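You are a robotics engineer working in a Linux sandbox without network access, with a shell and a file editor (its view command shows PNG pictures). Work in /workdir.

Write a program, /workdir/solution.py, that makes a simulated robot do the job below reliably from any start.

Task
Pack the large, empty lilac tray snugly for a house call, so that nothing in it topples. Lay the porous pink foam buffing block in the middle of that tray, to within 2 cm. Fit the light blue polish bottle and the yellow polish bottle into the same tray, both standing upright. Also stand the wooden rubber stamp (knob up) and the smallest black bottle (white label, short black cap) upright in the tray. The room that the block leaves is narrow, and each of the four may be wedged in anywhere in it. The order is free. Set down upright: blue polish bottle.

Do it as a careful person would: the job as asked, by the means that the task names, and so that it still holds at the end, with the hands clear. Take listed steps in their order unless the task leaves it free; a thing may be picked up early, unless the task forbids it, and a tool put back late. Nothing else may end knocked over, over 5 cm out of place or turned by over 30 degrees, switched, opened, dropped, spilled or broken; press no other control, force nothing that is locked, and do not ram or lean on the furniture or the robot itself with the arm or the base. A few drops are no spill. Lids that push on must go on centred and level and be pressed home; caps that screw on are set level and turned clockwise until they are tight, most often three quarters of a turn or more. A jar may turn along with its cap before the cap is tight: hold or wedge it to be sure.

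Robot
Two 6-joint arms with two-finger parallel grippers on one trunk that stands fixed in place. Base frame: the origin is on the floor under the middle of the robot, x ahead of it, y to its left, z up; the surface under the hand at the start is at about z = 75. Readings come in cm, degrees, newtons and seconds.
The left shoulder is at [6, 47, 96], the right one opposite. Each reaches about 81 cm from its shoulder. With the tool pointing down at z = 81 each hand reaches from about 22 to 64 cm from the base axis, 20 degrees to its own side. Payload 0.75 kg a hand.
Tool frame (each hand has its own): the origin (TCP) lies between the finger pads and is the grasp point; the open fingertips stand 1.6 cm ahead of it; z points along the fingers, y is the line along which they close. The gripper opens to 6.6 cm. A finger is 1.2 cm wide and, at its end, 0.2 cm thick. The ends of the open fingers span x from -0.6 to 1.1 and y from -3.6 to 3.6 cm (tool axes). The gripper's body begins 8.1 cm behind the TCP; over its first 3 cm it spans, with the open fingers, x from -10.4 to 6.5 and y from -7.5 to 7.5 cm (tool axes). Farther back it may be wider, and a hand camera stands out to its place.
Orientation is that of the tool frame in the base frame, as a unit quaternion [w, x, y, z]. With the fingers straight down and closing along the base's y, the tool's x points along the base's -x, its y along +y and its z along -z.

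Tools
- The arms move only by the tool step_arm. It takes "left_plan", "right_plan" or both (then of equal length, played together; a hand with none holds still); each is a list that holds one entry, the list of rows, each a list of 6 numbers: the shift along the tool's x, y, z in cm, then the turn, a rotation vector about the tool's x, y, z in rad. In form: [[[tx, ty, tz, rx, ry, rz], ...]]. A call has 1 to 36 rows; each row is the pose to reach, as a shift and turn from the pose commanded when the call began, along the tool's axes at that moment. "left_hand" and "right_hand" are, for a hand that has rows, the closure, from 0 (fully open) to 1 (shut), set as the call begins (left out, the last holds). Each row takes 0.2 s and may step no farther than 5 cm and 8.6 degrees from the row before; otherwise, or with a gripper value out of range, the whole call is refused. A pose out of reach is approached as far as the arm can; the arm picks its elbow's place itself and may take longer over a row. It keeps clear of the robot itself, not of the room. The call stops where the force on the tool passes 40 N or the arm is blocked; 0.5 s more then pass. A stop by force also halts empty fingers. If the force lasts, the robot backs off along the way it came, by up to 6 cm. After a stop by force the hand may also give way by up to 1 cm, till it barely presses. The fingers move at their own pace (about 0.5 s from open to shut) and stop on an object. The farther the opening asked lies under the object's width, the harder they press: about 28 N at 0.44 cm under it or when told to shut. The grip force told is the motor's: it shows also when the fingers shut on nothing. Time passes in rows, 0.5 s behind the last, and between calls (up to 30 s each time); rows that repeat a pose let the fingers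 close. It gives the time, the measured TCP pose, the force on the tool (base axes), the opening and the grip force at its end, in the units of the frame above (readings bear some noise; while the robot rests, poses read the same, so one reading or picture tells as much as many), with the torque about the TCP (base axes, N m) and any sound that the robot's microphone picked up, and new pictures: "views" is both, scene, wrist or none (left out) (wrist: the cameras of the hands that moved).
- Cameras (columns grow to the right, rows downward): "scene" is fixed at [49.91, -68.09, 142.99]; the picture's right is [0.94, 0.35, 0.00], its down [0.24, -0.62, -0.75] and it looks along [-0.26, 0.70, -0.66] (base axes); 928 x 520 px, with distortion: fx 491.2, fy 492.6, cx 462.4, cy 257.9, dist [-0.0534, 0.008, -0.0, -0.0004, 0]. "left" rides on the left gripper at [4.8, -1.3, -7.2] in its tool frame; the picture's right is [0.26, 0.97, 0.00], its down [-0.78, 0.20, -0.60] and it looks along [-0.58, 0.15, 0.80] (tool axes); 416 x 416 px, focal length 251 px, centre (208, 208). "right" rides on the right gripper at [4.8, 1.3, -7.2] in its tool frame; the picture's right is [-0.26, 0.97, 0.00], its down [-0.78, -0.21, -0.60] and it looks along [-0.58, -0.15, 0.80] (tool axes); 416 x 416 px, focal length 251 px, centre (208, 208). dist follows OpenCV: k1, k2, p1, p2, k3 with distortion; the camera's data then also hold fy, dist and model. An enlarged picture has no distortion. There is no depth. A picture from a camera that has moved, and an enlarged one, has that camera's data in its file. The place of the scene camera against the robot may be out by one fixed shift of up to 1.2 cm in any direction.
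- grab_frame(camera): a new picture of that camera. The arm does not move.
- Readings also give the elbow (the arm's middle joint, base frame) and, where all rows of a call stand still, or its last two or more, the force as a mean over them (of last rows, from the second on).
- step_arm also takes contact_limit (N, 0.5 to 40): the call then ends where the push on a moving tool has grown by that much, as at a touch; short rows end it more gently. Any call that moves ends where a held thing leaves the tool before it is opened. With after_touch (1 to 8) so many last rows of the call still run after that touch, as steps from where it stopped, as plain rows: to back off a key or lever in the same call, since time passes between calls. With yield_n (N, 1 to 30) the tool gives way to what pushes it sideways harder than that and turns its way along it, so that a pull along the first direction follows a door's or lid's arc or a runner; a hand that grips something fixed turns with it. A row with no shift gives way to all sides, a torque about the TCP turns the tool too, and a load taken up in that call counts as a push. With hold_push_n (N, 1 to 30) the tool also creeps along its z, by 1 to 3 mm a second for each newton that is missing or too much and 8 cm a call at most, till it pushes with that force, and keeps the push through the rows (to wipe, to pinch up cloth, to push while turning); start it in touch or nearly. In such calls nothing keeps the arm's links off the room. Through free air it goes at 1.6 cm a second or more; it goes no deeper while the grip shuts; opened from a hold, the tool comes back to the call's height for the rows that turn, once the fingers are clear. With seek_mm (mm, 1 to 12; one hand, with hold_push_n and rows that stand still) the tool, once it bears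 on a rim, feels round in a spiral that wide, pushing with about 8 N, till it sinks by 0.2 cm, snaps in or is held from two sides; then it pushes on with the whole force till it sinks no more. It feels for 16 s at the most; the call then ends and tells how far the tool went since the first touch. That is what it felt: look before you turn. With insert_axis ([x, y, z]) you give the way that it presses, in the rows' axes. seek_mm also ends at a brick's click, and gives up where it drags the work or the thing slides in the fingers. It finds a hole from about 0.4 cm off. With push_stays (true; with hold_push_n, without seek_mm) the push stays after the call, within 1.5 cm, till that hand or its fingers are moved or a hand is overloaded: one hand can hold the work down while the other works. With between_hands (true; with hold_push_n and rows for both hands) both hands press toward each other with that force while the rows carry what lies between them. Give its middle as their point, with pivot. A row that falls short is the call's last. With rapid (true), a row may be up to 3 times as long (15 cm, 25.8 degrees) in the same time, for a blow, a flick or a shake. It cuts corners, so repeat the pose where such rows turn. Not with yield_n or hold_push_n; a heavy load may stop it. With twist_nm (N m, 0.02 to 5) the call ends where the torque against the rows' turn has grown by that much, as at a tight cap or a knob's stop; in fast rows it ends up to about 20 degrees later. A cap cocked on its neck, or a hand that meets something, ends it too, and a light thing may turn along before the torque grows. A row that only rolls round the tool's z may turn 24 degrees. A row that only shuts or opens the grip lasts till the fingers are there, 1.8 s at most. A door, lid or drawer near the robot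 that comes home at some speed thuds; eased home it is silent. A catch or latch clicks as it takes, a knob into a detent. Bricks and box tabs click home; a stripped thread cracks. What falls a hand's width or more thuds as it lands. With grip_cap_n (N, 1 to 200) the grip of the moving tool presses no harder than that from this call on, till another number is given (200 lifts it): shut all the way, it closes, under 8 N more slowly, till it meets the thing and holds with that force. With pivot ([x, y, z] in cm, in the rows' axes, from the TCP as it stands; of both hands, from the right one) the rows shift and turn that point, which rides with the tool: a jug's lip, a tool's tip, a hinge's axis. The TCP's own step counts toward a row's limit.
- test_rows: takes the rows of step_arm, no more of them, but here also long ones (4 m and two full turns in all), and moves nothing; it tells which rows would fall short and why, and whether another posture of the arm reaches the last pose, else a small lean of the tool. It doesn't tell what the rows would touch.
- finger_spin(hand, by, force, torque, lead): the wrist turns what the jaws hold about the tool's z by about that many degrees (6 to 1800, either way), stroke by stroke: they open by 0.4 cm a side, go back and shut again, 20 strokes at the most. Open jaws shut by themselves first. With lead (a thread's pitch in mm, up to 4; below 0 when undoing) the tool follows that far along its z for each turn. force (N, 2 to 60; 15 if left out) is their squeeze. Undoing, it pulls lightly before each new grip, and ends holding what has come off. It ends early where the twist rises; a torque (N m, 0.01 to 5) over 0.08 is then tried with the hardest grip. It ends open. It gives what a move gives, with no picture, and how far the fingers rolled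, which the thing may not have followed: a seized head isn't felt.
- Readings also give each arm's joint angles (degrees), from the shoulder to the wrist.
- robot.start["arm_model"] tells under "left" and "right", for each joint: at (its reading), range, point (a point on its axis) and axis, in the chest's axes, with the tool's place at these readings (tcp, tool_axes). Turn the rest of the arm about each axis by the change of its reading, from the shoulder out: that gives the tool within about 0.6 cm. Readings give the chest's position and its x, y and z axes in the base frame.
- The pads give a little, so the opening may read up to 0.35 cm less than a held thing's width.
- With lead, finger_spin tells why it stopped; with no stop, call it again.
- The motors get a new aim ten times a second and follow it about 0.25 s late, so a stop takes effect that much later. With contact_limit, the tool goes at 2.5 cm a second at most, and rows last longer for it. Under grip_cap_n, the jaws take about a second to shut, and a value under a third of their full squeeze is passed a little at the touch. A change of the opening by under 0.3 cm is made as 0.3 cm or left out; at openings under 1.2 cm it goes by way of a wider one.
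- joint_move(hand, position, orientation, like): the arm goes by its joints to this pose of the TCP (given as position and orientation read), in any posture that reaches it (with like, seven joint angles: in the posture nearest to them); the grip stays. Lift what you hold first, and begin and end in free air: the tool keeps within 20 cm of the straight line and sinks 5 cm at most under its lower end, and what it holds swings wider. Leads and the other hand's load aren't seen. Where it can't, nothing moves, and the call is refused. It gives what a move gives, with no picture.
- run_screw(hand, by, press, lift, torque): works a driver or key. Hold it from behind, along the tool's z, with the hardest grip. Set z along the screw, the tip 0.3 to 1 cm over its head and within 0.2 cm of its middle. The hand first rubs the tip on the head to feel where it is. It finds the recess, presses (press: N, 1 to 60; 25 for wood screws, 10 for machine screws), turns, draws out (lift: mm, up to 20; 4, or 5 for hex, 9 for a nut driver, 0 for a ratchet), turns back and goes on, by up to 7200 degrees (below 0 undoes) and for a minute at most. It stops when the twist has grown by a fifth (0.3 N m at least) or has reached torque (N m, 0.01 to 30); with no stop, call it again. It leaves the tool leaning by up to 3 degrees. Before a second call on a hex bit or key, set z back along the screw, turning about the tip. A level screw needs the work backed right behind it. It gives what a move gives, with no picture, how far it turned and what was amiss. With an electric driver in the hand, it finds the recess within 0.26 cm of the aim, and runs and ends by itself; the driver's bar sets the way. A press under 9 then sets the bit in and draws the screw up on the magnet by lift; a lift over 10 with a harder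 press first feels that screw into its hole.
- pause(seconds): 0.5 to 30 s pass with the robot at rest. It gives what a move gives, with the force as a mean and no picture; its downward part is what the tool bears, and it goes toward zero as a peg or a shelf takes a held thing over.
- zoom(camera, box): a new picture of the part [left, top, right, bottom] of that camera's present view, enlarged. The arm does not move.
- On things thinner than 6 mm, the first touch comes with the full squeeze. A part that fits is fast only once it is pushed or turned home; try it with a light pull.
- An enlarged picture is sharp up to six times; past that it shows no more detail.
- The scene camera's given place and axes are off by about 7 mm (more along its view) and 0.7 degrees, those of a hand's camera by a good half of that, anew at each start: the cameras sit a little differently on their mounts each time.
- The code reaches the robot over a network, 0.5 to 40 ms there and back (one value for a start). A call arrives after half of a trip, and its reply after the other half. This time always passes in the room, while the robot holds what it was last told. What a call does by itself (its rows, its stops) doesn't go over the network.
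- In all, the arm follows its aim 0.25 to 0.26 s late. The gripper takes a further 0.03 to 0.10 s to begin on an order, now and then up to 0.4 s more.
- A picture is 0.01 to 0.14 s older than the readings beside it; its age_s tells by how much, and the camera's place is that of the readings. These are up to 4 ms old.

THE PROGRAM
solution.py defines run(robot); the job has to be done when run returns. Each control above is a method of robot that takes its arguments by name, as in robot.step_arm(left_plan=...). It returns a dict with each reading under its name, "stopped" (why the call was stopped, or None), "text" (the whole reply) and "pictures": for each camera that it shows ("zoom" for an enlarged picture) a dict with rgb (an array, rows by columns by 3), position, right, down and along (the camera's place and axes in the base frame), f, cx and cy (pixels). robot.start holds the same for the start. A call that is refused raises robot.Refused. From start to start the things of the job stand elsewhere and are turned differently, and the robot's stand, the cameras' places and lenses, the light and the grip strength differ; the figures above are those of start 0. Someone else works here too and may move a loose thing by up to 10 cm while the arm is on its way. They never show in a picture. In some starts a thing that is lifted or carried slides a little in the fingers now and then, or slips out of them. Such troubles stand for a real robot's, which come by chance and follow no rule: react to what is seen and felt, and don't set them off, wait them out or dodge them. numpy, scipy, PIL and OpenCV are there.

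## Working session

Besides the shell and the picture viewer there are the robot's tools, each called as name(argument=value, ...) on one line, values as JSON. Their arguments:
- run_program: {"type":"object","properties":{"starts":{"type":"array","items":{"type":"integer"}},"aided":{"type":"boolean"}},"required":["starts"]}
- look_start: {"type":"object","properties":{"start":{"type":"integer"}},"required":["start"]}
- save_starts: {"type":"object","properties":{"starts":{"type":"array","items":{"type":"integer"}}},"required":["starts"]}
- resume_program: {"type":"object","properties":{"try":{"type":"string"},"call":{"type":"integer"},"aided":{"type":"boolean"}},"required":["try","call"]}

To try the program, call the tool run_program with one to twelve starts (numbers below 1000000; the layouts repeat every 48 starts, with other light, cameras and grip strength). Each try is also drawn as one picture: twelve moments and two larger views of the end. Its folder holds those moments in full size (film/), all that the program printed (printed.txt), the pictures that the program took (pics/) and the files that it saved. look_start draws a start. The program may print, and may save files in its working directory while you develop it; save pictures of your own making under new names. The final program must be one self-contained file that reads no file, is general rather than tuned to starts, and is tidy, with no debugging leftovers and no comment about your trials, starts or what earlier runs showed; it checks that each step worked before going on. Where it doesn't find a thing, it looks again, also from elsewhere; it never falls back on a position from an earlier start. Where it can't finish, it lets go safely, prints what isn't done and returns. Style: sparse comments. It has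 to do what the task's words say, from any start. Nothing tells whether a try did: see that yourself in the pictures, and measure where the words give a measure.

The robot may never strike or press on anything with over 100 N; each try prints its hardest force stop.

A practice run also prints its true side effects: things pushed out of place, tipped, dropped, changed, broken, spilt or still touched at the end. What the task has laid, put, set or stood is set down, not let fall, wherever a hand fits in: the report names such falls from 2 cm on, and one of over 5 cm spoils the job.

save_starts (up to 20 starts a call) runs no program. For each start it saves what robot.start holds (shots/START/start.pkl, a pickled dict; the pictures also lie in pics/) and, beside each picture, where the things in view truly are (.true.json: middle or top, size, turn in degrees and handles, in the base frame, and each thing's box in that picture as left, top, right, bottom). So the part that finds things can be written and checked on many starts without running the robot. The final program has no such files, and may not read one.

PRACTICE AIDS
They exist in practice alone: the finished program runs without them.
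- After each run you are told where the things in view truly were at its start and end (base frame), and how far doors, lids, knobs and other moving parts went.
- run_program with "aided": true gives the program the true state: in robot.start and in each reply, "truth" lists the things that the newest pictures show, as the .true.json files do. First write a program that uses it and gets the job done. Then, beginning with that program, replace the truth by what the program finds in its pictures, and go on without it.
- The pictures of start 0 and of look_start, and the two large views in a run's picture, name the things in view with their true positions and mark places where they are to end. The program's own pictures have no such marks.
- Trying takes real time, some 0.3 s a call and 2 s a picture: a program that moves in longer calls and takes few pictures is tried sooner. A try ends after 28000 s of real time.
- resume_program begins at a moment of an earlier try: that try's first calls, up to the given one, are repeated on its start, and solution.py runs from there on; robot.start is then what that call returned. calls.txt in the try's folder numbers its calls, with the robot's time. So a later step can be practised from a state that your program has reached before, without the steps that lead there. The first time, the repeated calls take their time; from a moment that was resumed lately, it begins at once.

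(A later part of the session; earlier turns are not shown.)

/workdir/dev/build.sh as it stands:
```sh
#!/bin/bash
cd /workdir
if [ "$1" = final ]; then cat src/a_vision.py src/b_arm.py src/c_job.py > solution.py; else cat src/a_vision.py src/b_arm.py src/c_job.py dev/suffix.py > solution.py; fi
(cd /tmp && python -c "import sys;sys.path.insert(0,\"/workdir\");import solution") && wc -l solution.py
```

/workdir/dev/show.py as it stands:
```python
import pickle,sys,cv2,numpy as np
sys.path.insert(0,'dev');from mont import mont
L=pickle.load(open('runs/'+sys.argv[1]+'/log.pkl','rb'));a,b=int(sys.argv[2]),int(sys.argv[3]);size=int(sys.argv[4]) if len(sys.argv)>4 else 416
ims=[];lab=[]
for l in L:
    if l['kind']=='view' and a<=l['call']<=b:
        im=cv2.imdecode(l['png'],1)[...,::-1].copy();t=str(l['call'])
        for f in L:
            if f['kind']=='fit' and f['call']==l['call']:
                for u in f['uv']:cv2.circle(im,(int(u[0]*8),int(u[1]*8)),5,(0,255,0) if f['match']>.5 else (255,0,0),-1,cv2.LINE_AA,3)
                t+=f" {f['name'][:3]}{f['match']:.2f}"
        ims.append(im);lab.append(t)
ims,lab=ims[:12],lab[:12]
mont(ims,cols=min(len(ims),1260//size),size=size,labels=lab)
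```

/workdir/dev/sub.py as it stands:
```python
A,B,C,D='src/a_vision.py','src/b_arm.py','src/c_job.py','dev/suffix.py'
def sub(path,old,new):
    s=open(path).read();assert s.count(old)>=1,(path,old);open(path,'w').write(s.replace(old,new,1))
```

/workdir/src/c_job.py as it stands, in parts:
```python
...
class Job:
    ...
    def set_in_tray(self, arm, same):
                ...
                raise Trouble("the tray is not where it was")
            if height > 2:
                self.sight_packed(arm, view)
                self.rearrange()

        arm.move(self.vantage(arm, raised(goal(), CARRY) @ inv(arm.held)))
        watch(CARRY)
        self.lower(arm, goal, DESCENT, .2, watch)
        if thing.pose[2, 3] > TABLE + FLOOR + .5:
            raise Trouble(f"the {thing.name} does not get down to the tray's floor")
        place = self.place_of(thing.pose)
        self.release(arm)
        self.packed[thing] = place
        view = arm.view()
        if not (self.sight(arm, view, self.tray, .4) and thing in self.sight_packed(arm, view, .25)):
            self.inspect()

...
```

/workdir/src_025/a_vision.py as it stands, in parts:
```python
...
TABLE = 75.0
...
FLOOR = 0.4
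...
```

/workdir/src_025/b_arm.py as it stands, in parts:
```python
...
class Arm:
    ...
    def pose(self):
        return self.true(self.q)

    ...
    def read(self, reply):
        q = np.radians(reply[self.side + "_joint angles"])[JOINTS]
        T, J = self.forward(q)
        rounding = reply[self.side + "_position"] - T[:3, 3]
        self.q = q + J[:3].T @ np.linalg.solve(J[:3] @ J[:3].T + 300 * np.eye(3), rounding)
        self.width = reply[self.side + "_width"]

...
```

```bash
cd /workdir; export OMP_NUM_THREADS=1; grep -n -E "TROUBLE" runs/024_start430039/trace.txt | cut -c1-300; awk -F'[][ ]+' '$2>=222 && $2<=248' runs/024_start430039/trace.txt | grep -v -E "whole"| cut -c1-150 | head -90
```

```text
218:[136   219s] TROUBLE injected {'buf': ([33.1, 2.4, 76.6], 0), 'bla': ([32.0, 22.0, 77.4], 0), 'sta': ([30.4, -22.7, 76.2], 90), 'blu': ([30.0, 3.3, 77.8], 0), 'yel': ([31.6, 6.5, 77.8], 0), 'tra': ([32.0, 2.8, 75.9], 0)}
389:[234   385s] TROUBLE the black bottle does not get down to the tray's floor {'buf': ([33.5, 1.7, 76.6], 0), 'bla': ([33.8, -3.1, 77.8], 1), 'sta': ([28.6, -0.2, 78.7], 0), 'blu': ([30.4, 2.6, 77.8], 0), 'yel': ([32.0, 5.7, 77.8], 0), 'tra': ([32.4, 2.0, 75.9], 0)}
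[222   375s]    fit sight_load black bottle m=0.79 n=125 d [-0.    0.   -0.02] rot [-0.1 -0.1  0. ]
[222   375s]    fit sight tray m=0.99 d [ 0.32  0.04 -0.06] rot [ 0.3 -0.4  0.1] doubt 0.016 0.011
[222   375s]    room 0.31
[223   377s]   move l [33.01 -2.12 79.9 ] miss [-0.07  0.03 -0.14] w 1.57
[224   377s]    fit sight_load black bottle m=0.76 n=125 d [ 0.01 -0.   -0.02] rot [0.  0.1 0. ]
[224   377s]    fit sight tray m=0.99 d [ 0.05 -0.07 -0.09] rot [-0.2  0.5 -0.1] doubt 0.015 0.010
[224   377s]    fit sight_packed buffing block m=0.97 n=82 d [ 0.05  0.07 -0.  ] rot [ 0.   0.  -0.2]
[224   377s]    room 0.32
[225   378s]   move l [33.15 -2.15 78.4 ] miss [ 0.04 -0.01 -0.12] w 1.57
[226   378s]    fit sight_load black bottle m=0.75 n=125 d [-0.01  0.01  0.  ] rot [-0.1 -0.2  0. ]
[226   378s]    fit sight tray m=1.00 d [-0.   -0.03 -0.01] rot [ 0.6 -0.3  0.2] doubt 0.013 0.007
[226   378s]    fit sight_packed buffing block m=0.98 n=110 d [ 0.03  0.05 -0.  ] rot [ 0.   0.  -0.1]
[226   378s]    room 0.32
[227   380s]   move l [33.12 -2.27 77.2 ] miss [ 0.15 -0.2   0.19] w 1.57
[228   380s]    fit sight_load black bottle m=0.77 n=128 d [ 0.2  -0.04 -0.05] rot [ 0.4  2.3 -0. ]
[228   380s]    fit sight tray m=1.00 d [ 0.01 -0.04 -0.03] rot [ 0.4 -0.5  0.2] doubt 0.010 0.007
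[229   382s]   move l [33.08 -2.36 75.9 ] miss [ 0.02  0.17 -0.08] w 1.57
[230   382s]    fit sight_load black bottle m=0.78 n=105 d [ 0.   -0.01 -0.01] rot [ 0.1 -0.  -0. ]
[230   382s]    fit sight tray m=0.99 d [ 0.13 -0.26 -0.28] rot [0.2 0.  0.3] doubt 0.009 0.003
[231   383s]   move l [33.24 -2.63 75.9 ] miss [ 0.07 -0.08  0.22] w 1.57
[232   383s]    fit sight_load black bottle m=0.76 n=112 d [ 0.   -0.    0.02] rot [0.  0.1 0. ]
[232   383s]    fit sight tray m=0.99 d [ 0.15 -0.25  0.01] rot [ 0.1 -0.  -0.1] doubt 0.004 0.003
[233   385s]   move l [33.37 -2.88 75.2 ] miss [ 0.2  -0.43  0.87] w 1.57
[234   385s]    fit sight_load black bottle m=0.75 n=119 d [ 0.03 -0.01 -0.02] rot [ 0.1  0.4 -0. ]
[234   385s] TROUBLE the black bottle does not get down to the tray's floor {'buf': ([33.5, 1.7, 76.6], 0), 'bla': ([33.8, -3.1, 77.8], 1), 'sta': ([2
[235   388s]   move l [33.55 -3.27 84.5 ] miss [ 0.03  0.08 -0.17] w 1.57
[237   391s]   move l [29.2   7.1  84.21] miss [-0.22  0.08  0.2 ] w 1.57
[238   391s]    fit sight tray m=0.93 d [-0.24 -0.27  0.67] rot [-0.5  0.6 -0.5] doubt 0.010 0.006
[238   391s]    fit sight_packed buffing block m=0.63 n=38 d [ 0.04  0.01 -0.  ] rot [0.  0.  0.3]
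[238   391s]    fit sight_packed blue bottle m=0.79 n=45 d [0.01 0.02 0.  ] rot [0. 0. 0.]
[238   391s]    fit sight_packed stamp m=0.69 n=59 d [-0.02  0.03 -0.  ] rot [-0.  -0.   2.1]
[239   396s]   move l [26.15  0.66 84.21] miss [ 0.14 -0.06 -0.38] w 1.57
[240   396s]    fit sight tray m=0.98 d [ 0.16 -0.05  0.01] rot [-0.2 -0.2  0. ] doubt 0.060 0.003
[240   396s]    fit sight_packed buffing block m=0.98 n=45 d [-0.03  0.01 -0.  ] rot [-0.  0. -0.]
[240   396s]    fit sight_packed stamp m=0.80 n=56 d [ 0.01  0.01 -0.  ] rot [ 0.  -0.   2.3]
[242   405s]   move l [36.2   6.49 84.21] miss [-0.1  -0.09  0.32] w 1.57
[243   405s]    fit sight tray m=0.97 d [-0.13  0.3  -0.05] rot [-0.1  0.1 -0.1] doubt 0.060 0.005
[243   405s]    fit sight_packed buffing block m=0.96 n=25 d [-0.05 -0.15  0.  ] rot [ 0.  -0.   0.5]
[243   405s]    fit sight_packed blue bottle m=0.89 n=33 d [-0.   -0.05  0.  ] rot [ 0. -0. -0.]
[243   405s]    fit sight_packed yellow bottle m=0.84 n=92 d [-0.    0.02  0.  ] rot [ 0.  0. -0.]
[244   405s]    fit sight_load black bottle m=0.80 n=128 d [-0.01  0.01  0.01] rot [-0.1 -0.4  0. ]
[244   405s] PLAN black bottle left at [36.11  6.4  84.59] tilt 22 reach/roll None spot None there [49.57 -0.18]
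[245   411s]   move l [27.26  7.31 84.9 ] miss [ 0.17 -0.11  0.55] w 1.57
[246   411s]    fit sight_load black bottle m=0.77 n=129 d [ 0.01 -0.   -0.  ] rot [ 0.1  0.3 -0. ]
[246   411s]    fit sight tray m=0.96 d [-0.07 -0.33  0.04] rot [-0.3  0.1 -0.1] doubt 0.060 0.004
[246   411s]    fit sight_packed buffing block m=0.60 n=41 d [-0.06 -0.04 -0.  ] rot [ 0.  -0.  -1.1]
[246   411s]    fit sight_packed yellow bottle m=0.71 n=85 d [0.02 0.02 0.  ] rot [ 0. -0. -0.]
[246   411s]    fit sight_packed stamp m=0.78 n=43 d [-0.01  0.02 -0.  ] rot [ 0.  -0.  -0.2]
[246   411s]    room 0.31
[247   414s]   move l [33.21 -2.96 84.5 ] miss [-0.19  0.09 -0.62] w 1.57
[248   414s]    fit sight_load black bottle m=0.80 n=130 d [-0.    0.    0.02] rot [0.  0.2 0. ]
[248   414s]    fit sight tray m=1.00 d [0.3  0.13 0.02] rot [ 0.3 -0.6  0.2] doubt 0.017 0.012
[248   414s]    room 0.31
```

```bash
cd /workdir; export OMP_NUM_THREADS=1; python dev/show.py 024_start430039 224 234 416; python - <<'E'
import pickle,numpy as np
L=pickle.load(open('runs/024_start430039/log.pkl','rb'))
for l in L:
    if l['kind']=='view' and 220<=l['call']<=234:
        t=l['truth'];y=np.radians(t['tray']['yaw']);R=np.array([[np.cos(y),-np.sin(y)],[np.sin(y),np.cos(y)]])
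        print(l['call'],t['tray']['centre'],t['tray']['yaw'],t['black bottle']['centre'],t['black bottle']['tilt'],t['black bottle']['foot_top_z'],(R.T@(np.array(t['black bottle']['centre'][:2])-t['tray']['centre'][:2])).round(2),(R.T@(np.array(t['buffing block']['centre'][:2])-t['tray']['centre'][:2])).round(2),t['buffing block']['yaw'])
E
grep -A6 "DONE" runs/024_start430039/trace.txt | tail -16 | cut -c1-150
```

```text
220 [32.0, 2.8, 75.9] -114.0 [29.2, 7.9, 86.9] 4 [84.3, 89.4] [-3.52 -4.63] [-0.08  1.17] 55.0
222 [32.0, 2.8, 75.9] -114.0 [32.8, -1.7, 86.7] 3 [84.1, 89.2] [3.79 2.56] [-0.08  1.17] 55.0
224 [32.0, 2.8, 75.9] -114.0 [33.0, -1.9, 82.0] 3 [79.5, 84.5] [3.89 2.83] [-0.08  1.17] 55.0
226 [32.0, 2.8, 75.9] -114.0 [33.3, -2.0, 80.4] 3 [77.9, 82.9] [3.86 3.14] [-0.08  1.17] 55.0
228 [32.0, 2.8, 75.9] -114.0 [33.4, -2.2, 79.4] 3 [76.9, 82.0] [4.   3.31] [-0.08  1.17] 55.0
230 [32.0, 2.8, 75.9] -114.0 [33.3, -2.0, 77.9] 2 [75.4, 80.4] [3.86 3.14] [-0.08  1.17] 55.0
232 [32.2, 2.5, 75.9] -114.0 [33.5, -2.5, 77.9] 2 [75.4, 80.3] [4.04 3.22] [-0.13  1.04] 54.0
234 [32.4, 2.0, 75.9] -114.0 [33.8, -3.1, 77.8] 1 [75.3, 80.3] [4.09 3.35] [-0.17  1.13] 55.0
--
[205   344s] DONE skew [array([-0.1,  0.9,  0. ]), array([-2.5, -1.2, -0.1])] shift [ 0.   -0.33] real 532s
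[205   344s]    packed buffing block [ 0.2  -1.09 -0.2 ] slot [ 0.1  -1.02 -0.21] true [-0.08  1.17 -0.19  0.   75.4 ]
[205   344s]    packed blue bottle [-0.33  2.08 -2.09] slot [-0.26  2.25 -0.  ] true [ 0.36 -2.03  0.23  0.   75.4 ]
[205   344s]    packed yellow bottle [ 3.15  1.85 -0.53] slot [ 3.19  1.72 -0.  ] true [-3.22 -1.87 -0.14  0.   75.4 ]
[205   344s]    packed stamp [-3.56  2.57  0.  ] slot [-3.51  2.63 -0.  ] true [ 3.56 -2.58  0.02  0.   75.4 ]
[205   344s]    room 0.32
[205   344s] PLAN black bottle left at [31.91 21.67 75.  ] tilt 22 reach/roll [31.55  0.92] spot None there [49.33 -0.26]
--
[267   434s] DONE skew [array([-0.5,  1.3, -0. ]), array([-2.5, -1.2, -0.1])] shift [ 0.   -0.33] real 685s
[267   434s]    packed buffing block [ 0.04 -1.08 -0.21] slot [ 0.1  -1.02 -0.21] true [-0.15  1.13 -0.21  0.   75.4 ]
[267   434s]    packed blue bottle [-0.32  2.1  -2.09] slot [-0.26  2.25 -0.  ] true [ 0.32 -2.04  0.23  0.   75.4 ]
[267   434s]    packed yellow bottle [ 3.23  1.87 -0.53] slot [ 3.19  1.72 -0.  ] true [-3.25 -1.81 -0.14  0.   75.4 ]
[267   434s]    packed stamp [-3.53  2.63  0.07] slot [-3.51  2.63 -0.  ] true [ 3.51 -2.64  0.    0.   75.4 ]
[267   434s]    packed black bottle [-4.16 -3.21 -2.36] slot [-3.81 -2.89  0.  ] true [ 4.19  3.19 -0.82  0.   75.4 ]
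[268   437s]   move l [29.97  5.85 89.79] miss [ 0.14 -0.05  0.45] w 6.56
```

View /tmp/a.png

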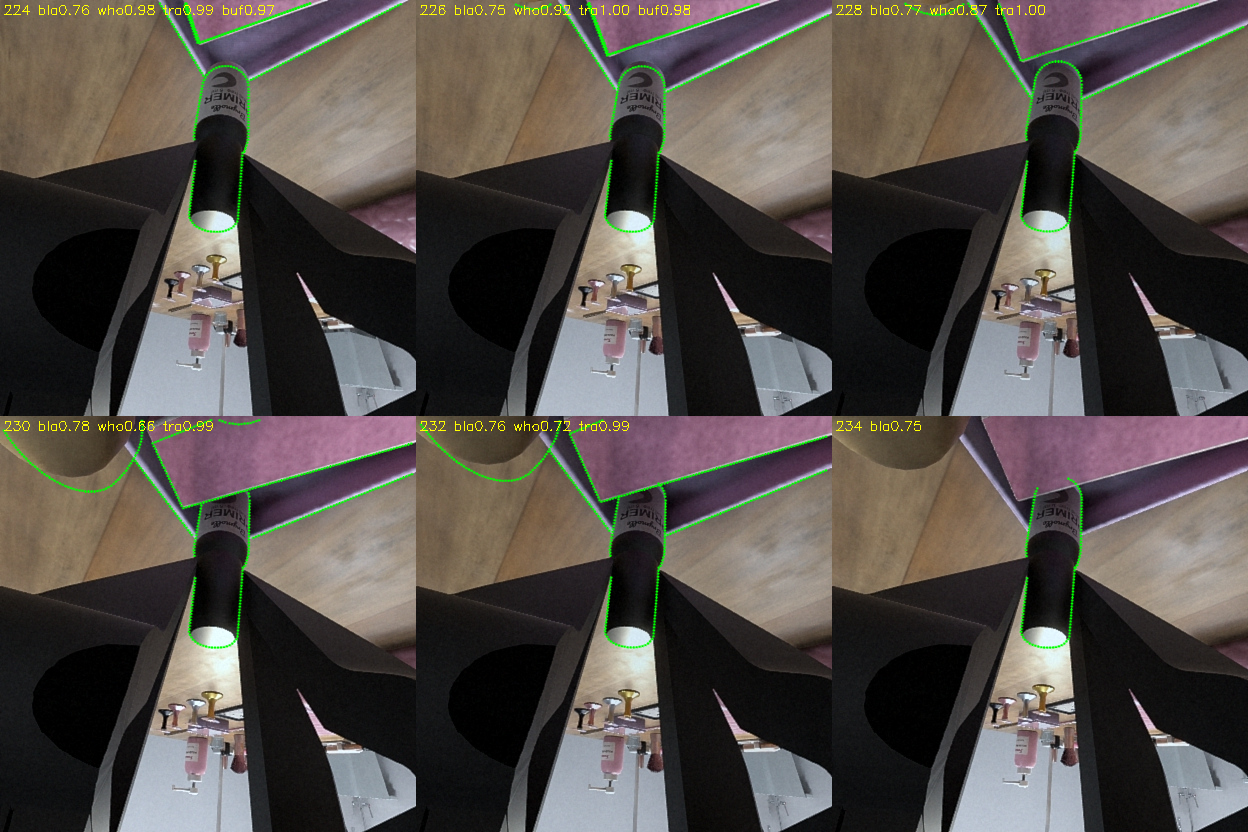

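```bash
cd /workdir; export OMP_NUM_THREADS=1; cat > /tmp/e.py <<'E'
exec(open('dev/sub.py').read())
sub(C,"if thing.pose[2, 3] > TABLE + FLOOR + .5:","if thing.pose[2, 3] > TABLE + FLOOR + .95:")
E
python /tmp/e.py; dev/build.sh; rm -rf src_025; cp -r src src_025
```

```text
1567 solution.py
```

run_program(starts=[140026,440021,11916,120020,52399,85987,84889,83780,29569,1984], aided=true)

```text
start 140026: the program ran to its end; ended at 584 s after 358 calls; force stops 0; side effects: none; picture: runs/025_start140026/film.png
truly, at the start (base frame, cm): buffing block middle [35.3, -7.3, 76.2], turned 0.0 degrees; swab tray top [36.7, 9.6, 75.4], turned 175.0 degrees; primer bottle middle [27.0, 32.0, 77.4], turned -90.0 degrees; rubber stamp middle [22.1, -29.6, 78.3], turned -97.0 degrees; sky polish bottle middle [35.0, 23.0, 77.4], turned -90.0 degrees; lemon polish bottle middle [35.0, -13.0, 77.4], turned -90.0 degrees; lemon brush cap middle [35.0, -13.0, 78.9], turned -90.0 degrees; sky brush cap middle [35.0, 23.0, 78.9], turned -90.0 degrees; primer brush cap middle [27.0, 32.0, 78.7], turned -90.0 degrees; swab tray middle [36.7, 9.6, 75.9], turned 175.0 degrees; practice nail middle [45.5, -16.5, 78.6], turned 0.0 degrees; gold nail stand middle [45.5, -16.5, 76.8], turned 0.0 degrees; practice nail middle [46.1, -21.7, 78.6], turned 0.0 degrees; silver nail stand middle [46.1, -21.7, 76.8], turned 0.0 degrees; practice nail middle [45.5, -26.9, 78.6], turned 0.0 degrees; ninety second button middle [47.0, 44.0, 85.0], slid to -0.0 (shut 0.0, open 0.2)
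truly, at the end (base frame, cm): buffing block middle [36.9, 8.5, 76.6], turned -17.0 degrees; swab tray top [36.9, 9.5, 75.4], turned 175.0 degrees; primer bottle middle [33.0, 7.0, 77.8], turned 152.0 degrees; rubber stamp middle [33.5, 12.5, 78.7], turned 85.0 degrees; sky polish bottle middle [37.0, 11.8, 77.8], turned -100.0 degrees; lemon polish bottle middle [40.4, 10.8, 77.8], turned -56.0 degrees; ninety second button middle [49.2, 43.3, 85.0], slid to -0.0 (shut 0.0, open 0.2); sixty second button middle [49.1, 47.3, 85.0], slid to -0.0 (shut 0.0, open 0.2); practice nail middle [46.1, -32.1, 78.6], turned 0.0 degrees; practice nail middle [45.5, -26.9, 78.6], turned 0.0 degrees; emery board middle [43.8, -49.5, 75.2], turned -88.0 degrees; black nail stand middle [46.1, -32.1, 76.8], turned 0.0 degrees; pink nail stand middle [45.5, -26.9, 76.8], turned 0.0 degrees; practice nail middle [46.1, -21.7, 78.6], turned 0.0 degrees; sky brush cap middle [37.0, 11.8, 79.3], turned -100.0 degrees; gel curing lamp middle [54.6, 47.5, 80.0], turned -89.0 degrees
truly, parts that move: ninety second button slides from 0 (shut) to 2 (open) mm: -0 at the start, -0 to -0 on the way, -0 at the end; sixty second button slides from 0 (shut) to 2 (open) mm: -0 at the start, -0 to -0 on the way, -0 at the end
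Trying again: the left arm was stopped: stopped in row 6 (left hand): the held thing left the tool; the commanded pose is now the measured one
Trying again: the left arm was stopped: stopped in row 10 (left hand): the arm was blocked (hand on something outside); the commanded pose is now the measured one
All five things are in the tray.
[358] END real 1013s

start 440021: the program ran to its end; ended at 627 s after 352 calls; force stops 0; side effects: none; picture: runs/025_start440021/film.png
truly, at the start (base frame, cm): buffing block middle [34.5, -7.5, 76.2], turned 0.0 degrees; swab tray top [30.8, 3.9, 75.4], turned 159.0 degrees; primer bottle middle [27.0, 27.0, 77.4], turned -90.0 degrees; rubber stamp middle [38.1, -25.4, 78.3], turned -41.0 degrees; sky polish bottle middle [35.0, 18.0, 77.4], turned -90.0 degrees; lemon polish bottle middle [35.0, -18.0, 77.4], turned -90.0 degrees; sky brush cap middle [35.0, 18.0, 78.9], turned -90.0 degrees; primer brush cap middle [27.0, 27.0, 78.7], turned -90.0 degrees; ninety second button middle [47.0, 39.0, 85.0], slid to -0.0 (shut 0.0, open 0.2); lemon brush cap middle [35.0, -18.0, 78.9], turned -90.0 degrees; swab tray middle [30.8, 3.9, 75.9], turned 159.0 degrees; sixty second button middle [47.0, 43.0, 85.0], slid to -0.0 (shut 0.0, open 0.2); quilted arm rest middle [55.8, 3.4, 77.2]; thirty second button middle [47.0, 47.0, 85.0], slid to -0.0 (shut 0.0, open 0.2); gel curing lamp middle [52.5, 43.0, 80.0], turned -90.0 degrees; practice nail middle [45.5, -21.5, 78.6], turned 0.0 degrees
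truly, at the end (base frame, cm): buffing block middle [30.5, 3.0, 76.6], turned -32.0 degrees; swab tray top [30.8, 4.0, 75.4], turned 159.0 degrees; primer bottle middle [26.3, 2.8, 77.8], turned -44.0 degrees; rubber stamp middle [28.6, 7.7, 78.7], turned -22.0 degrees; sky polish bottle middle [31.5, 6.1, 77.8], turned -108.0 degrees; lemon polish bottle middle [34.4, 4.5, 77.8], turned -70.0 degrees; ninety second button middle [47.0, 39.0, 85.0], slid to -0.0 (shut 0.0, open 0.2); sixty second button middle [47.0, 43.0, 85.0], slid to -0.0 (shut 0.0, open 0.2); thirty second button middle [47.0, 47.0, 85.0], slid to -0.0 (shut 0.0, open 0.2); practice nail middle [46.1, -37.1, 78.6], turned 0.0 degrees; practice nail middle [45.5, -31.9, 78.6], turned 0.0 degrees; black nail stand middle [46.1, -37.1, 76.8], turned 0.0 degrees; practice nail middle [46.1, -26.7, 78.6], turned 0.0 degrees; gel curing lamp middle [52.5, 43.0, 80.0], turned -90.0 degrees; pink nail stand middle [45.5, -31.9, 76.8], turned 0.0 degrees; emery board middle [43.8, -54.5, 75.2], turned -88.0 degrees
truly, parts that move: ninety second button slides from 0 (shut) to 2 (open) mm: -0 at the start, -0 to -0 on the way, -0 at the end; sixty second button slides from 0 (shut) to 2 (open) mm: -0 at the start, -0 to -0 on the way, -0 at the end; thirty second button slides from 0 (shut) to 2 (open) mm: -0 at the start, -0 to -0 on the way, -0 at the end; rhinestone box lid turns from 0 (shut) to 115 (open) degrees: -0 at the start, -0 to -0 on the way, -0 at the end
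Trying again: the left arm was stopped: stopped in row 7 (left hand): the held thing left the tool; the commanded pose is now the measured one
Trying again: injected
All five things are in the tray.
[352] END real 1115s

start 11916: the program ran to its end; ended at 309 s after 200 calls; force stops 0; side effects: none; picture: runs/025_start11916/film.png
truly, at the start (base frame, cm): buffing block middle [26.7, -23.1, 76.2], turned 0.0 degrees; swab tray top [32.9, -7.0, 75.4], turned -12.0 degrees; primer bottle middle [27.0, 27.0, 77.4], turned -90.0 degrees; rubber stamp middle [20.5, -34.8, 78.3], turned 20.0 degrees; sky polish bottle middle [35.0, 18.0, 77.4], turned -90.0 degrees; lemon polish bottle middle [35.0, -18.0, 77.4], turned -90.0 degrees; sky brush cap middle [35.0, 18.0, 78.9], turned -90.0 degrees; swab tray middle [32.9, -7.0, 75.9], turned -12.0 degrees; lemon brush cap middle [35.0, -18.0, 78.9], turned -90.0 degrees; practice nail middle [45.5, -31.9, 78.6], turned 0.0 degrees; practice nail middle [46.1, -26.7, 78.6], turned 0.0 degrees; practice nail middle [46.1, -37.1, 78.6], turned 0.0 degrees; practice nail middle [45.5, -21.5, 78.6], turned 0.0 degrees; quilted arm rest middle [55.8, 3.4, 77.2]; pink nail stand middle [45.5, -31.9, 76.8], turned 0.0 degrees; primer brush cap middle [27.0, 27.0, 78.7], turned -90.0 degrees
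truly, at the end (base frame, cm): buffing block middle [33.3, -5.7, 76.6], turned 0.0 degrees; swab tray top [33.0, -6.9, 75.4], turned -12.0 degrees; primer bottle middle [30.1, -3.3, 77.8], turned -65.0 degrees; rubber stamp middle [29.1, -8.6, 78.7], turned -13.0 degrees; sky polish bottle middle [32.3, -8.8, 77.8], turned -80.0 degrees; lemon polish bottle middle [35.9, -8.9, 77.8], turned -124.0 degrees; ninety second button middle [47.0, 39.0, 85.0], slid to -0.0 (shut 0.0, open 0.2); sixty second button middle [47.0, 43.0, 85.0], slid to -0.0 (shut 0.0, open 0.2); thirty second button middle [47.0, 47.0, 85.0], slid to -0.0 (shut 0.0, open 0.2); practice nail middle [46.1, -37.1, 78.6], turned 0.0 degrees; practice nail middle [45.5, -31.9, 78.6], turned 0.0 degrees; black nail stand middle [46.1, -37.1, 76.8], turned 0.0 degrees; practice nail middle [46.1, -26.7, 78.6], turned 0.0 degrees; gel curing lamp middle [52.5, 43.0, 80.0], turned -90.0 degrees; pink nail stand middle [45.5, -31.9, 76.8], turned 0.0 degrees; emery board middle [43.8, -54.5, 75.2], turned -88.0 degrees
truly, parts that move: ninety second button slides from 0 (shut) to 2 (open) mm: -0 at the start, -0 to -0 on the way, -0 at the end; sixty second button slides from 0 (shut) to 2 (open) mm: -0 at the start, -0 to -0 on the way, -0 at the end; thirty second button slides from 0 (shut) to 2 (open) mm: -0 at the start, -0 to -0 on the way, -0 at the end
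All five things are in the tray.
[200] END real 589s

start 120020: the program ran to its end; ended at 472 s after 283 calls; force stops 0; side effects: none; picture: runs/025_start120020/film.png
truly, at the start (base frame, cm): buffing block middle [31.8, -7.6, 76.2], turned 0.0 degrees; swab tray top [26.1, 5.6, 75.4], turned -134.0 degrees; primer bottle middle [32.0, 27.0, 77.4], turned -90.0 degrees; rubber stamp middle [38.9, -30.4, 78.3], turned -40.0 degrees; sky polish bottle middle [40.0, 18.0, 77.4], turned -90.0 degrees; lemon polish bottle middle [40.0, -18.0, 77.4], turned -90.0 degrees; lemon brush cap middle [40.0, -18.0, 78.9], turned -90.0 degrees; practice nail middle [50.5, -21.5, 78.6], turned 0.0 degrees; primer brush cap middle [32.0, 27.0, 78.7], turned -90.0 degrees; sky brush cap middle [40.0, 18.0, 78.9], turned -90.0 degrees; swab tray middle [26.1, 5.6, 75.9], turned -134.0 degrees; gold nail stand middle [50.5, -21.5, 76.8], turned 0.0 degrees; practice nail middle [51.1, -26.7, 78.6], turned 0.0 degrees; silver nail stand middle [51.1, -26.7, 76.8], turned 0.0 degrees; practice nail middle [50.5, -31.9, 78.6], turned 0.0 degrees; pink nail stand middle [50.5, -31.9, 76.8], turned 0.0 degrees
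truly, at the end (base frame, cm): buffing block middle [27.0, 5.2, 76.6], turned 58.0 degrees; swab tray top [26.2, 5.6, 75.4], turned -134.0 degrees; primer bottle middle [30.8, 6.1, 77.8], turned -88.0 degrees; rubber stamp middle [26.6, 10.0, 78.7], turned -45.0 degrees; sky polish bottle middle [24.7, 7.3, 77.8], turned -116.0 degrees; lemon polish bottle middle [22.8, 4.7, 77.8], turned -2.0 degrees; practice nail middle [51.1, -37.1, 78.6], turned 0.0 degrees; practice nail middle [50.5, -31.9, 78.6], turned 0.0 degrees; black nail stand middle [51.1, -37.1, 76.8], turned 0.0 degrees; practice nail middle [51.1, -26.7, 78.6], turned 0.0 degrees; pink nail stand middle [50.5, -31.9, 76.8], turned 0.0 degrees; gel curing lamp middle [57.5, 43.0, 80.0], turned -90.0 degrees; practice nail middle [50.5, -21.5, 78.6], turned 0.0 degrees; emery board middle [48.8, -54.5, 75.2], turned -88.0 degrees; silver nail stand middle [51.1, -26.7, 76.8], turned 0.0 degrees; sky brush cap middle [24.7, 7.3, 79.3], turned -116.0 degrees
truly, parts that move: ninety second button slides from 0 (shut) to 2 (open) mm: -0 at the start, -0 to -0 on the way, -0 at the end; rhinestone box lid turns from 0 (shut) to 115 (open) degrees: -0 at the start, -0 to -0 on the way, -0 at the end
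Trying again: injected
Trying again: the right arm cannot reach [34. -1. 82.]
All five things are in the tray.
[283] END real 808s

start 52399: the program ran to its end; ended at 361 s after 231 calls; force stops 0; side effects: none; picture: runs/025_start52399/film.png
truly, at the start (base frame, cm): buffing block middle [42.6, -17.6, 76.2], turned 0.0 degrees; swab tray top [39.8, 1.4, 75.4], turned -4.0 degrees; primer bottle middle [37.0, 22.0, 77.4], turned -90.0 degrees; rubber stamp middle [33.5, -34.4, 78.3], turned 120.0 degrees; sky polish bottle middle [45.0, 13.0, 77.4], turned -90.0 degrees; lemon polish bottle middle [45.0, -23.0, 77.4], turned -90.0 degrees; primer brush cap middle [37.0, 22.0, 78.7], turned -90.0 degrees; sky brush cap middle [45.0, 13.0, 78.9], turned -90.0 degrees; lemon brush cap middle [45.0, -23.0, 78.9], turned -90.0 degrees; swab tray middle [39.8, 1.4, 75.9], turned -4.0 degrees; practice nail middle [55.5, -26.5, 78.6], turned 0.0 degrees; ninety second button middle [57.0, 34.0, 85.0], slid to -0.0 (shut 0.0, open 0.2)
truly, at the end (base frame, cm): buffing block middle [40.1, 0.4, 76.6], turned -15.0 degrees; swab tray top [39.8, 1.4, 75.4], turned -4.0 degrees; primer bottle middle [36.1, -1.1, 77.8], turned -50.0 degrees; rubber stamp middle [36.8, 4.3, 78.7], turned 169.0 degrees; sky polish bottle middle [39.8, 3.8, 77.8], turned -92.0 degrees; lemon polish bottle middle [43.4, 3.0, 77.8], turned -46.0 degrees; practice nail middle [55.5, -36.9, 78.6], turned 0.0 degrees; practice nail middle [56.1, -42.1, 78.6], turned 0.0 degrees; practice nail middle [56.1, -31.7, 78.6], turned 0.0 degrees; pink nail stand middle [55.5, -36.9, 76.8], turned 0.0 degrees; practice nail middle [55.5, -26.5, 78.6], turned 0.0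 degrees; black nail stand middle [56.1, -42.1, 76.8], turned 0.0 degrees; silver nail stand middle [56.1, -31.7, 76.8], turned 0.0 degrees; gold nail stand middle [55.5, -26.5, 76.8], turned 0.0 degrees; emery board middle [53.8, -59.5, 75.2], turned -88.0 degrees; sky brush cap middle [39.8, 3.8, 79.3], turned -92.0 degrees
truly, parts that move: ninety second button slides from 0 (shut) to 2 (open) mm: -0 at the start, -0 to -0 on the way, -0 at the end; thirty second button slides from 0 (shut) to 2 (open) mm: -0 at the start, -0 to -0 on the way, -0 at the end
All five things are in the tray.
[231] END real 697s

start 85987: the program ran to its end; ended at 415 s after 273 calls; force stops 0; side effects: none; picture: runs/025_start85987/film.png
truly, at the start (base frame, cm): buffing block middle [34.1, -18.9, 76.2], turned 0.0 degrees; swab tray top [32.7, 13.8, 75.4], turned -7.0 degrees; primer bottle middle [37.0, 32.0, 77.4], turned -90.0 degrees; rubber stamp middle [45.1, -24.1, 78.3], turned -146.0 degrees; sky polish bottle middle [45.0, 23.0, 77.4], turned -90.0 degrees; lemon polish bottle middle [45.0, -13.0, 77.4], turned -90.0 degrees; lemon brush cap middle [45.0, -13.0, 78.9], turned -90.0 degrees; practice nail middle [55.5, -16.5, 78.6], turned 0.0 degrees; swab tray middle [32.7, 13.8, 75.9], turned -7.0 degrees; sky brush cap middle [45.0, 23.0, 78.9], turned -90.0 degrees; primer brush cap middle [37.0, 32.0, 78.7], turned -90.0 degrees; gold nail stand middle [55.5, -16.5, 76.8], turned 0.0 degrees; practice nail middle [56.1, -21.7, 78.6], turned 0.0 degrees; silver nail stand middle [56.1, -21.7, 76.8], turned 0.0 degrees; practice nail middle [55.5, -26.9, 78.6], turned 0.0 degrees; pink nail stand middle [55.5, -26.9, 76.8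], turned 0.0 degrees
truly, at the end (base frame, cm): buffing block middle [32.8, 12.8, 76.6], turned 162.0 degrees; swab tray top [32.7, 13.7, 75.4], turned -7.0 degrees; primer bottle middle [28.7, 11.3, 77.8], turned -102.0 degrees; rubber stamp middle [29.6, 16.7, 78.7], turned -97.0 degrees; sky polish bottle middle [32.9, 16.1, 77.8], turned -115.0 degrees; lemon polish bottle middle [36.4, 14.9, 77.8], turned -27.0 degrees; sky brush cap middle [32.9, 16.1, 79.3], turned -115.0 degrees; lemon brush cap middle [36.4, 14.9, 79.3], turned -27.0 degrees; ninety second button middle [57.0, 44.0, 85.0], slid to -0.0 (shut 0.0, open 0.2); sixty second button middle [57.0, 48.0, 85.0], slid to -0.0 (shut 0.0, open 0.2); primer brush cap middle [28.7, 11.3, 79.1], turned -102.0 degrees; thirty second button middle [57.0, 52.0, 85.0], slid to -0.0 (shut 0.0, open 0.2); swab tray middle [32.7, 13.7, 75.9], turned -7.0 degrees; practice nail middle [56.1, -32.1, 78.6], turned 0.0 degrees; practice nail middle [55.5, -26.9, 78.6], turned 0.0 degrees; emery board middle [53.8, -49.5, 75.2], turned -88.0 degrees
truly, parts that move: ninety second button slides from 0 (shut) to 2 (open) mm: -0 at the start, -0 to -0 on the way, -0 at the end; sixty second button slides from 0 (shut) to 2 (open) mm: -0 at the start, -0 to -0 on the way, -0 at the end; thirty second button slides from 0 (shut) to 2 (open) mm: -0 at the start, -0 to -0 on the way, -0 at the end; rhinestone box lid turns from 0 (shut) to 115 (open) degrees: -0 at the start, -0 to -0 on the way, -0 at the end
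Trying again: the buffing block is no longer under the hand
All five things are in the tray.
[273] END real 732s

start 84889: the program ran to its end; ended at 390 s after 247 calls; force stops 0; side effects: none; picture: runs/025_start84889/film.png
truly, at the start (base frame, cm): buffing block middle [27.4, -26.0, 76.2], turned 0.0 degrees; swab tray top [36.0, -11.8, 75.4], turned -4.0 degrees; primer bottle middle [27.0, 22.0, 77.4], turned -90.0 degrees; rubber stamp middle [22.8, -31.4, 78.3], turned -24.0 degrees; sky polish bottle middle [35.0, 13.0, 77.4], turned -90.0 degrees; lemon polish bottle middle [35.0, -23.0, 77.4], turned -90.0 degrees; lemon brush cap middle [35.0, -23.0, 78.9], turned -90.0 degrees; practice nail middle [46.1, -31.7, 78.6], turned 0.0 degrees; sky brush cap middle [35.0, 13.0, 78.9], turned -90.0 degrees; practice nail middle [45.5, -26.5, 78.6], turned 0.0 degrees; practice nail middle [45.5, -36.9, 78.6], turned 0.0 degrees; practice nail middle [46.1, -42.1, 78.6], turned 0.0 degrees; silver nail stand middle [46.1, -31.7, 76.8], turned 0.0 degrees; gold nail stand middle [45.5, -26.5, 76.8], turned 0.0 degrees; pink nail stand middle [45.5, -36.9, 76.8], turned 0.0 degrees; primer brush cap middle [27.0, 22.0, 78.7], turned -90.0 degrees
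truly, at the end (base frame, cm): buffing block middle [36.0, -10.8, 76.6], turned 9.0 degrees; swab tray top [36.1, -11.7, 75.4], turned -4.0 degrees; primer bottle middle [32.7, -9.0, 77.8], turned -64.0 degrees; rubber stamp middle [32.3, -14.1, 78.7], turned -5.0 degrees; sky polish bottle middle [35.7, -13.9, 77.8], turned -109.0 degrees; lemon polish bottle middle [39.5, -13.4, 77.8], turned -94.0 degrees; sixty second button middle [47.0, 38.0, 85.0], slid to -0.0 (shut 0.0, open 0.2); thirty second button middle [47.0, 42.0, 85.0], slid to -0.0 (shut 0.0, open 0.2); ninety second button middle [47.0, 34.0, 85.0], slid to -0.0 (shut 0.0, open 0.2); practice nail middle [45.5, -36.9, 78.6], turned 0.0 degrees; practice nail middle [46.1, -42.1, 78.6], turned 0.0 degrees; practice nail middle [46.1, -31.7, 78.6], turned 0.0 degrees; pink nail stand middle [45.5, -36.9, 76.8], turned 0.0 degrees; practice nail middle [45.5, -26.5, 78.6], turned 0.0 degrees; black nail stand middle [46.1, -42.1, 76.8], turned 0.0 degrees; gel curing lamp middle [52.5, 38.0, 80.0], turned -90.0 degrees
truly, parts that move: sixty second button slides from 0 (shut) to 2 (open) mm: -0 at the start, -0 to -0 on the way, -0 at the end; thirty second button slides from 0 (shut) to 2 (open) mm: -0 at the start, -0 to -0 on the way, -0 at the end; ninety second button slides from 0 (shut) to 2 (open) mm: -0 at the start, -0 to -0 on the way, -0 at the end
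All five things are in the tray.
[247] END real 721s

start 83780: the program ran to its end; ended at 339 s after 228 calls; force stops 0; side effects: none; picture: runs/025_start83780/film.png
truly, at the start (base frame, cm): buffing block middle [31.8, -7.6, 76.2], turned 0.0 degrees; swab tray top [26.1, 5.6, 75.4], turned -134.0 degrees; primer bottle middle [32.0, 27.0, 77.4], turned -90.0 degrees; rubber stamp middle [38.9, -30.4, 78.3], turned -40.0 degrees; sky polish bottle middle [40.0, 18.0, 77.4], turned -90.0 degrees; lemon polish bottle middle [40.0, -18.0, 77.4], turned -90.0 degrees; sky brush cap middle [40.0, 18.0, 78.9], turned -90.0 degrees; primer brush cap middle [32.0, 27.0, 78.7], turned -90.0 degrees; lemon brush cap middle [40.0, -18.0, 78.9], turned -90.0 degrees; swab tray middle [26.1, 5.6, 75.9], turned -134.0 degrees; practice nail middle [50.5, -21.5, 78.6], turned 0.0 degrees; gold nail stand middle [50.5, -21.5, 76.8], turned 0.0 degrees; practice nail middle [51.1, -26.7, 78.6], turned 0.0 degrees; ninety second button middle [52.0, 39.0, 85.0], slid to -0.0 (shut 0.0, open 0.2); quilted arm rest middle [60.8, 3.4, 77.2]; silver nail stand middle [51.1, -26.7, 76.8], turned 0.0 degrees
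truly, at the end (base frame, cm): buffing block middle [26.9, 4.6, 76.6], turned 58.0 degrees; swab tray top [26.1, 5.5, 75.4], turned -134.0 degrees; primer bottle middle [30.9, 6.0, 77.8], turned -100.0 degrees; rubber stamp middle [26.8, 9.9, 78.7], turned -44.0 degrees; sky polish bottle middle [24.8, 7.2, 77.8], turned -131.0 degrees; lemon polish bottle middle [22.8, 4.5, 77.8], turned -57.0 degrees; practice nail middle [51.1, -37.1, 78.6], turned 0.0 degrees; practice nail middle [50.5, -31.9, 78.6], turned 0.0 degrees; black nail stand middle [51.1, -37.1, 76.8], turned 0.0 degrees; practice nail middle [51.1, -26.7, 78.6], turned 0.0 degrees; pink nail stand middle [50.5, -31.9, 76.8], turned 0.0 degrees; practice nail middle [50.5, -21.5, 78.6], turned 0.0 degrees; emery board middle [48.8, -54.5, 75.2], turned -88.0 degrees; silver nail stand middle [51.1, -26.7, 76.8], turned 0.0 degrees; sky brush cap middle [24.8, 7.2, 79.3], turned -131.0 degrees; gold nail stand middle [50.5, -21.5, 76.8], turned 0.0 degrees
truly, parts that move: ninety second button slides from 0 (shut) to 2 (open) mm: -0 at the start, -0 to -0 on the way, -0 at the end; sixty second button slides from 0 (shut) to 2 (open) mm: -0 at the start, -0 to -0 on the way, -0 at the end; rhinestone box lid turns from 0 (shut) to 115 (open) degrees: -0 at the start, -0 to -0 on the way, -0 at the end
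Trying again: the buffing block is no longer under the hand
All five things are in the tray.
[228] END real 628s

start 29569: the program ran to its end; ended at 392 s after 262 calls; force stops 0; side effects: none; picture: runs/025_start29569/film.png
truly, at the start (base frame, cm): buffing block middle [29.5, -1.4, 76.2], turned 0.0 degrees; swab tray top [43.3, 11.1, 75.4], turned 173.0 degrees; primer bottle middle [37.0, 32.0, 77.4], turned -90.0 degrees; rubber stamp middle [41.8, -31.9, 78.3], turned -74.0 degrees; sky polish bottle middle [45.0, 23.0, 77.4], turned -90.0 degrees; lemon polish bottle middle [45.0, -13.0, 77.4], turned -90.0 degrees; lemon brush cap middle [45.0, -13.0, 78.9], turned -90.0 degrees; practice nail middle [55.5, -16.5, 78.6], turned 0.0 degrees; swab tray middle [43.3, 11.1, 75.9], turned 173.0 degrees; sky brush cap middle [45.0, 23.0, 78.9], turned -90.0 degrees; primer brush cap middle [37.0, 32.0, 78.7], turned -90.0 degrees; gold nail stand middle [55.5, -16.5, 76.8], turned 0.0 degrees; practice nail middle [56.1, -21.7, 78.6], turned 0.0 degrees; silver nail stand middle [56.1, -21.7, 76.8], turned 0.0 degrees; practice nail middle [55.5, -26.9, 78.6], turned 0.0 degrees; pink nail stand middle [55.5, -26.9, 76.8], turned 0.0 degrees
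truly, at the end (base frame, cm): buffing block middle [43.3, 9.9, 76.6], turned -18.0 degrees; swab tray top [43.4, 11.0, 75.4], turned 173.0 degrees; primer bottle middle [39.2, 8.6, 77.8], turned -131.0 degrees; rubber stamp middle [39.8, 14.3, 78.7], turned -7.0 degrees; sky polish bottle middle [43.6, 13.2, 77.8], turned -119.0 degrees; lemon polish bottle middle [47.0, 12.1, 77.8], turned -55.0 degrees; ninety second button middle [57.0, 44.0, 85.0], slid to -0.0 (shut 0.0, open 0.2); sixty second button middle [57.0, 48.0, 85.0], slid to -0.0 (shut 0.0, open 0.2); thirty second button middle [57.0, 52.0, 85.0], slid to -0.0 (shut 0.0, open 0.2); sky brush cap middle [43.6, 13.2, 79.3], turned -119.0 degrees; practice nail middle [56.1, -32.1, 78.6], turned 0.0 degrees; practice nail middle [55.5, -26.9, 78.6], turned 0.0 degrees; emery board middle [53.8, -49.5, 75.2], turned -88.0 degrees; primer brush cap middle [39.2, 8.6, 79.1], turned -131.0 degrees; lemon brush cap middle [47.0, 12.1, 79.3], turned -55.0 degrees; black nail stand middle [56.1, -32.1, 76.8], turned 0.0 degrees
truly, parts that move: ninety second button slides from 0 (shut) to 2 (open) mm: -0 at the start, -0 to -0 on the way, -0 at the end; sixty second button slides from 0 (shut) to 2 (open) mm: -0 at the start, -0 to -0 on the way, -0 at the end; thirty second button slides from 0 (shut) to 2 (open) mm: -0 at the start, -0 to -0 on the way, -0 at the end; rhinestone box lid turns from 0 (shut) to 115 (open) degrees: -0 at the start, -0 to -0 on the way, -0 at the end
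All five things are in the tray.
[262] END real 718s

start 1984: the program ran to its end; ended at 412 s after 203 calls; force stops 1, the hardest at 47 N; side effects: polish blue tipped; stamp tipped; swab tray was pushed out of place; picture: runs/025_start1984/film.png
truly, at the start (base frame, cm): buffing block middle [38.1, -17.5, 76.2], turned 0.0 degrees; swab tray top [30.6, -5.6, 75.4], turned 50.0 degrees; primer bottle middle [32.0, 22.0, 77.4], turned -90.0 degrees; rubber stamp middle [32.3, -28.2, 78.3], turned 43.0 degrees; sky polish bottle middle [40.0, 13.0, 77.4], turned -90.0 degrees; lemon polish bottle middle [40.0, -23.0, 77.4], turned -90.0 degrees; lemon brush cap middle [40.0, -23.0, 78.9], turned -90.0 degrees; sky brush cap middle [40.0, 13.0, 78.9], turned -90.0 degrees; primer brush cap middle [32.0, 22.0, 78.7], turned -90.0 degrees; swab tray middle [30.6, -5.6, 75.9], turned 50.0 degrees; practice nail middle [50.5, -26.5, 78.6], turned 0.0 degrees; practice nail middle [51.1, -31.7, 78.6], turned 0.0 degrees; practice nail middle [50.5, -36.9, 78.6], turned 0.0 degrees; gold nail stand middle [50.5, -26.5, 76.8], turned 0.0 degrees; silver nail stand middle [51.1, -31.7, 76.8], turned 0.0 degrees; pink nail stand middle [50.5, -36.9, 76.8], turned 0.0 degrees
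truly, at the end (base frame, cm): buffing block middle [32.6, -20.1, 76.6], turned 50.0 degrees; swab tray top [30.8, -17.6, 75.4], turned 50.0 degrees; primer bottle middle [32.0, 22.0, 77.4], turned -90.0 degrees; rubber stamp middle [41.3, -18.3, 76.2], turned 34.0 degrees; sky polish bottle middle [30.8, -17.9, 76.8], turned -53.0 degrees; lemon polish bottle middle [31.2, -13.3, 77.8], turned -131.0 degrees; primer brush cap middle [32.0, 22.0, 78.7], turned -90.0 degrees; practice nail middle [50.5, -36.9, 78.6], turned 0.0 degrees; practice nail middle [51.1, -42.1, 78.6], turned 0.0 degrees; lemon brush cap middle [31.2, -13.3, 79.3], turned -131.0 degrees; practice nail middle [51.1, -31.7, 78.6], turned 0.0 degrees; swab tray middle [30.8, -17.6, 75.9], turned 50.0 degrees; pink nail stand middle [50.5, -36.9, 76.8], turned 0.0 degrees; black nail stand middle [51.1, -42.1, 76.8], turned 0.0 degrees; practice nail middle [50.5, -26.5, 78.6], turned 0.0 degrees; sky brush cap middle [31.9, -16.9, 76.8], turned -53.0 degrees
Trying again: the right arm cannot reach [26. -8. 80.]
Trying again: the right arm was stopped: stopped in row 21 (right hand): the force on the tool passed its limit at 47 N (the readings are from after the stop); the commanded pose is now the measured one
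Trying again: there is no way to move the stamp
Trying again: there is no way to move the stamp
Trying again: there is no way to move the stamp
Trying again: there is no way to move the stamp
Trying again: there is no way to move the stamp
Trying again: there is no way to move the stamp
Trying again: there is no way to move the stamp
Trying again: there is no way to move the stamp
Trying again: there is no way to move the stamp
Trying again: there is no way to move the stamp
Trying again: there is no way to move the stamp
Trying again: there is no way to move the stamp
Trying again: there is no way to move the stamp
Trying again: there is no way to move the stamp
Not packed: stamp, black bottle.
[203] END real 909s
```

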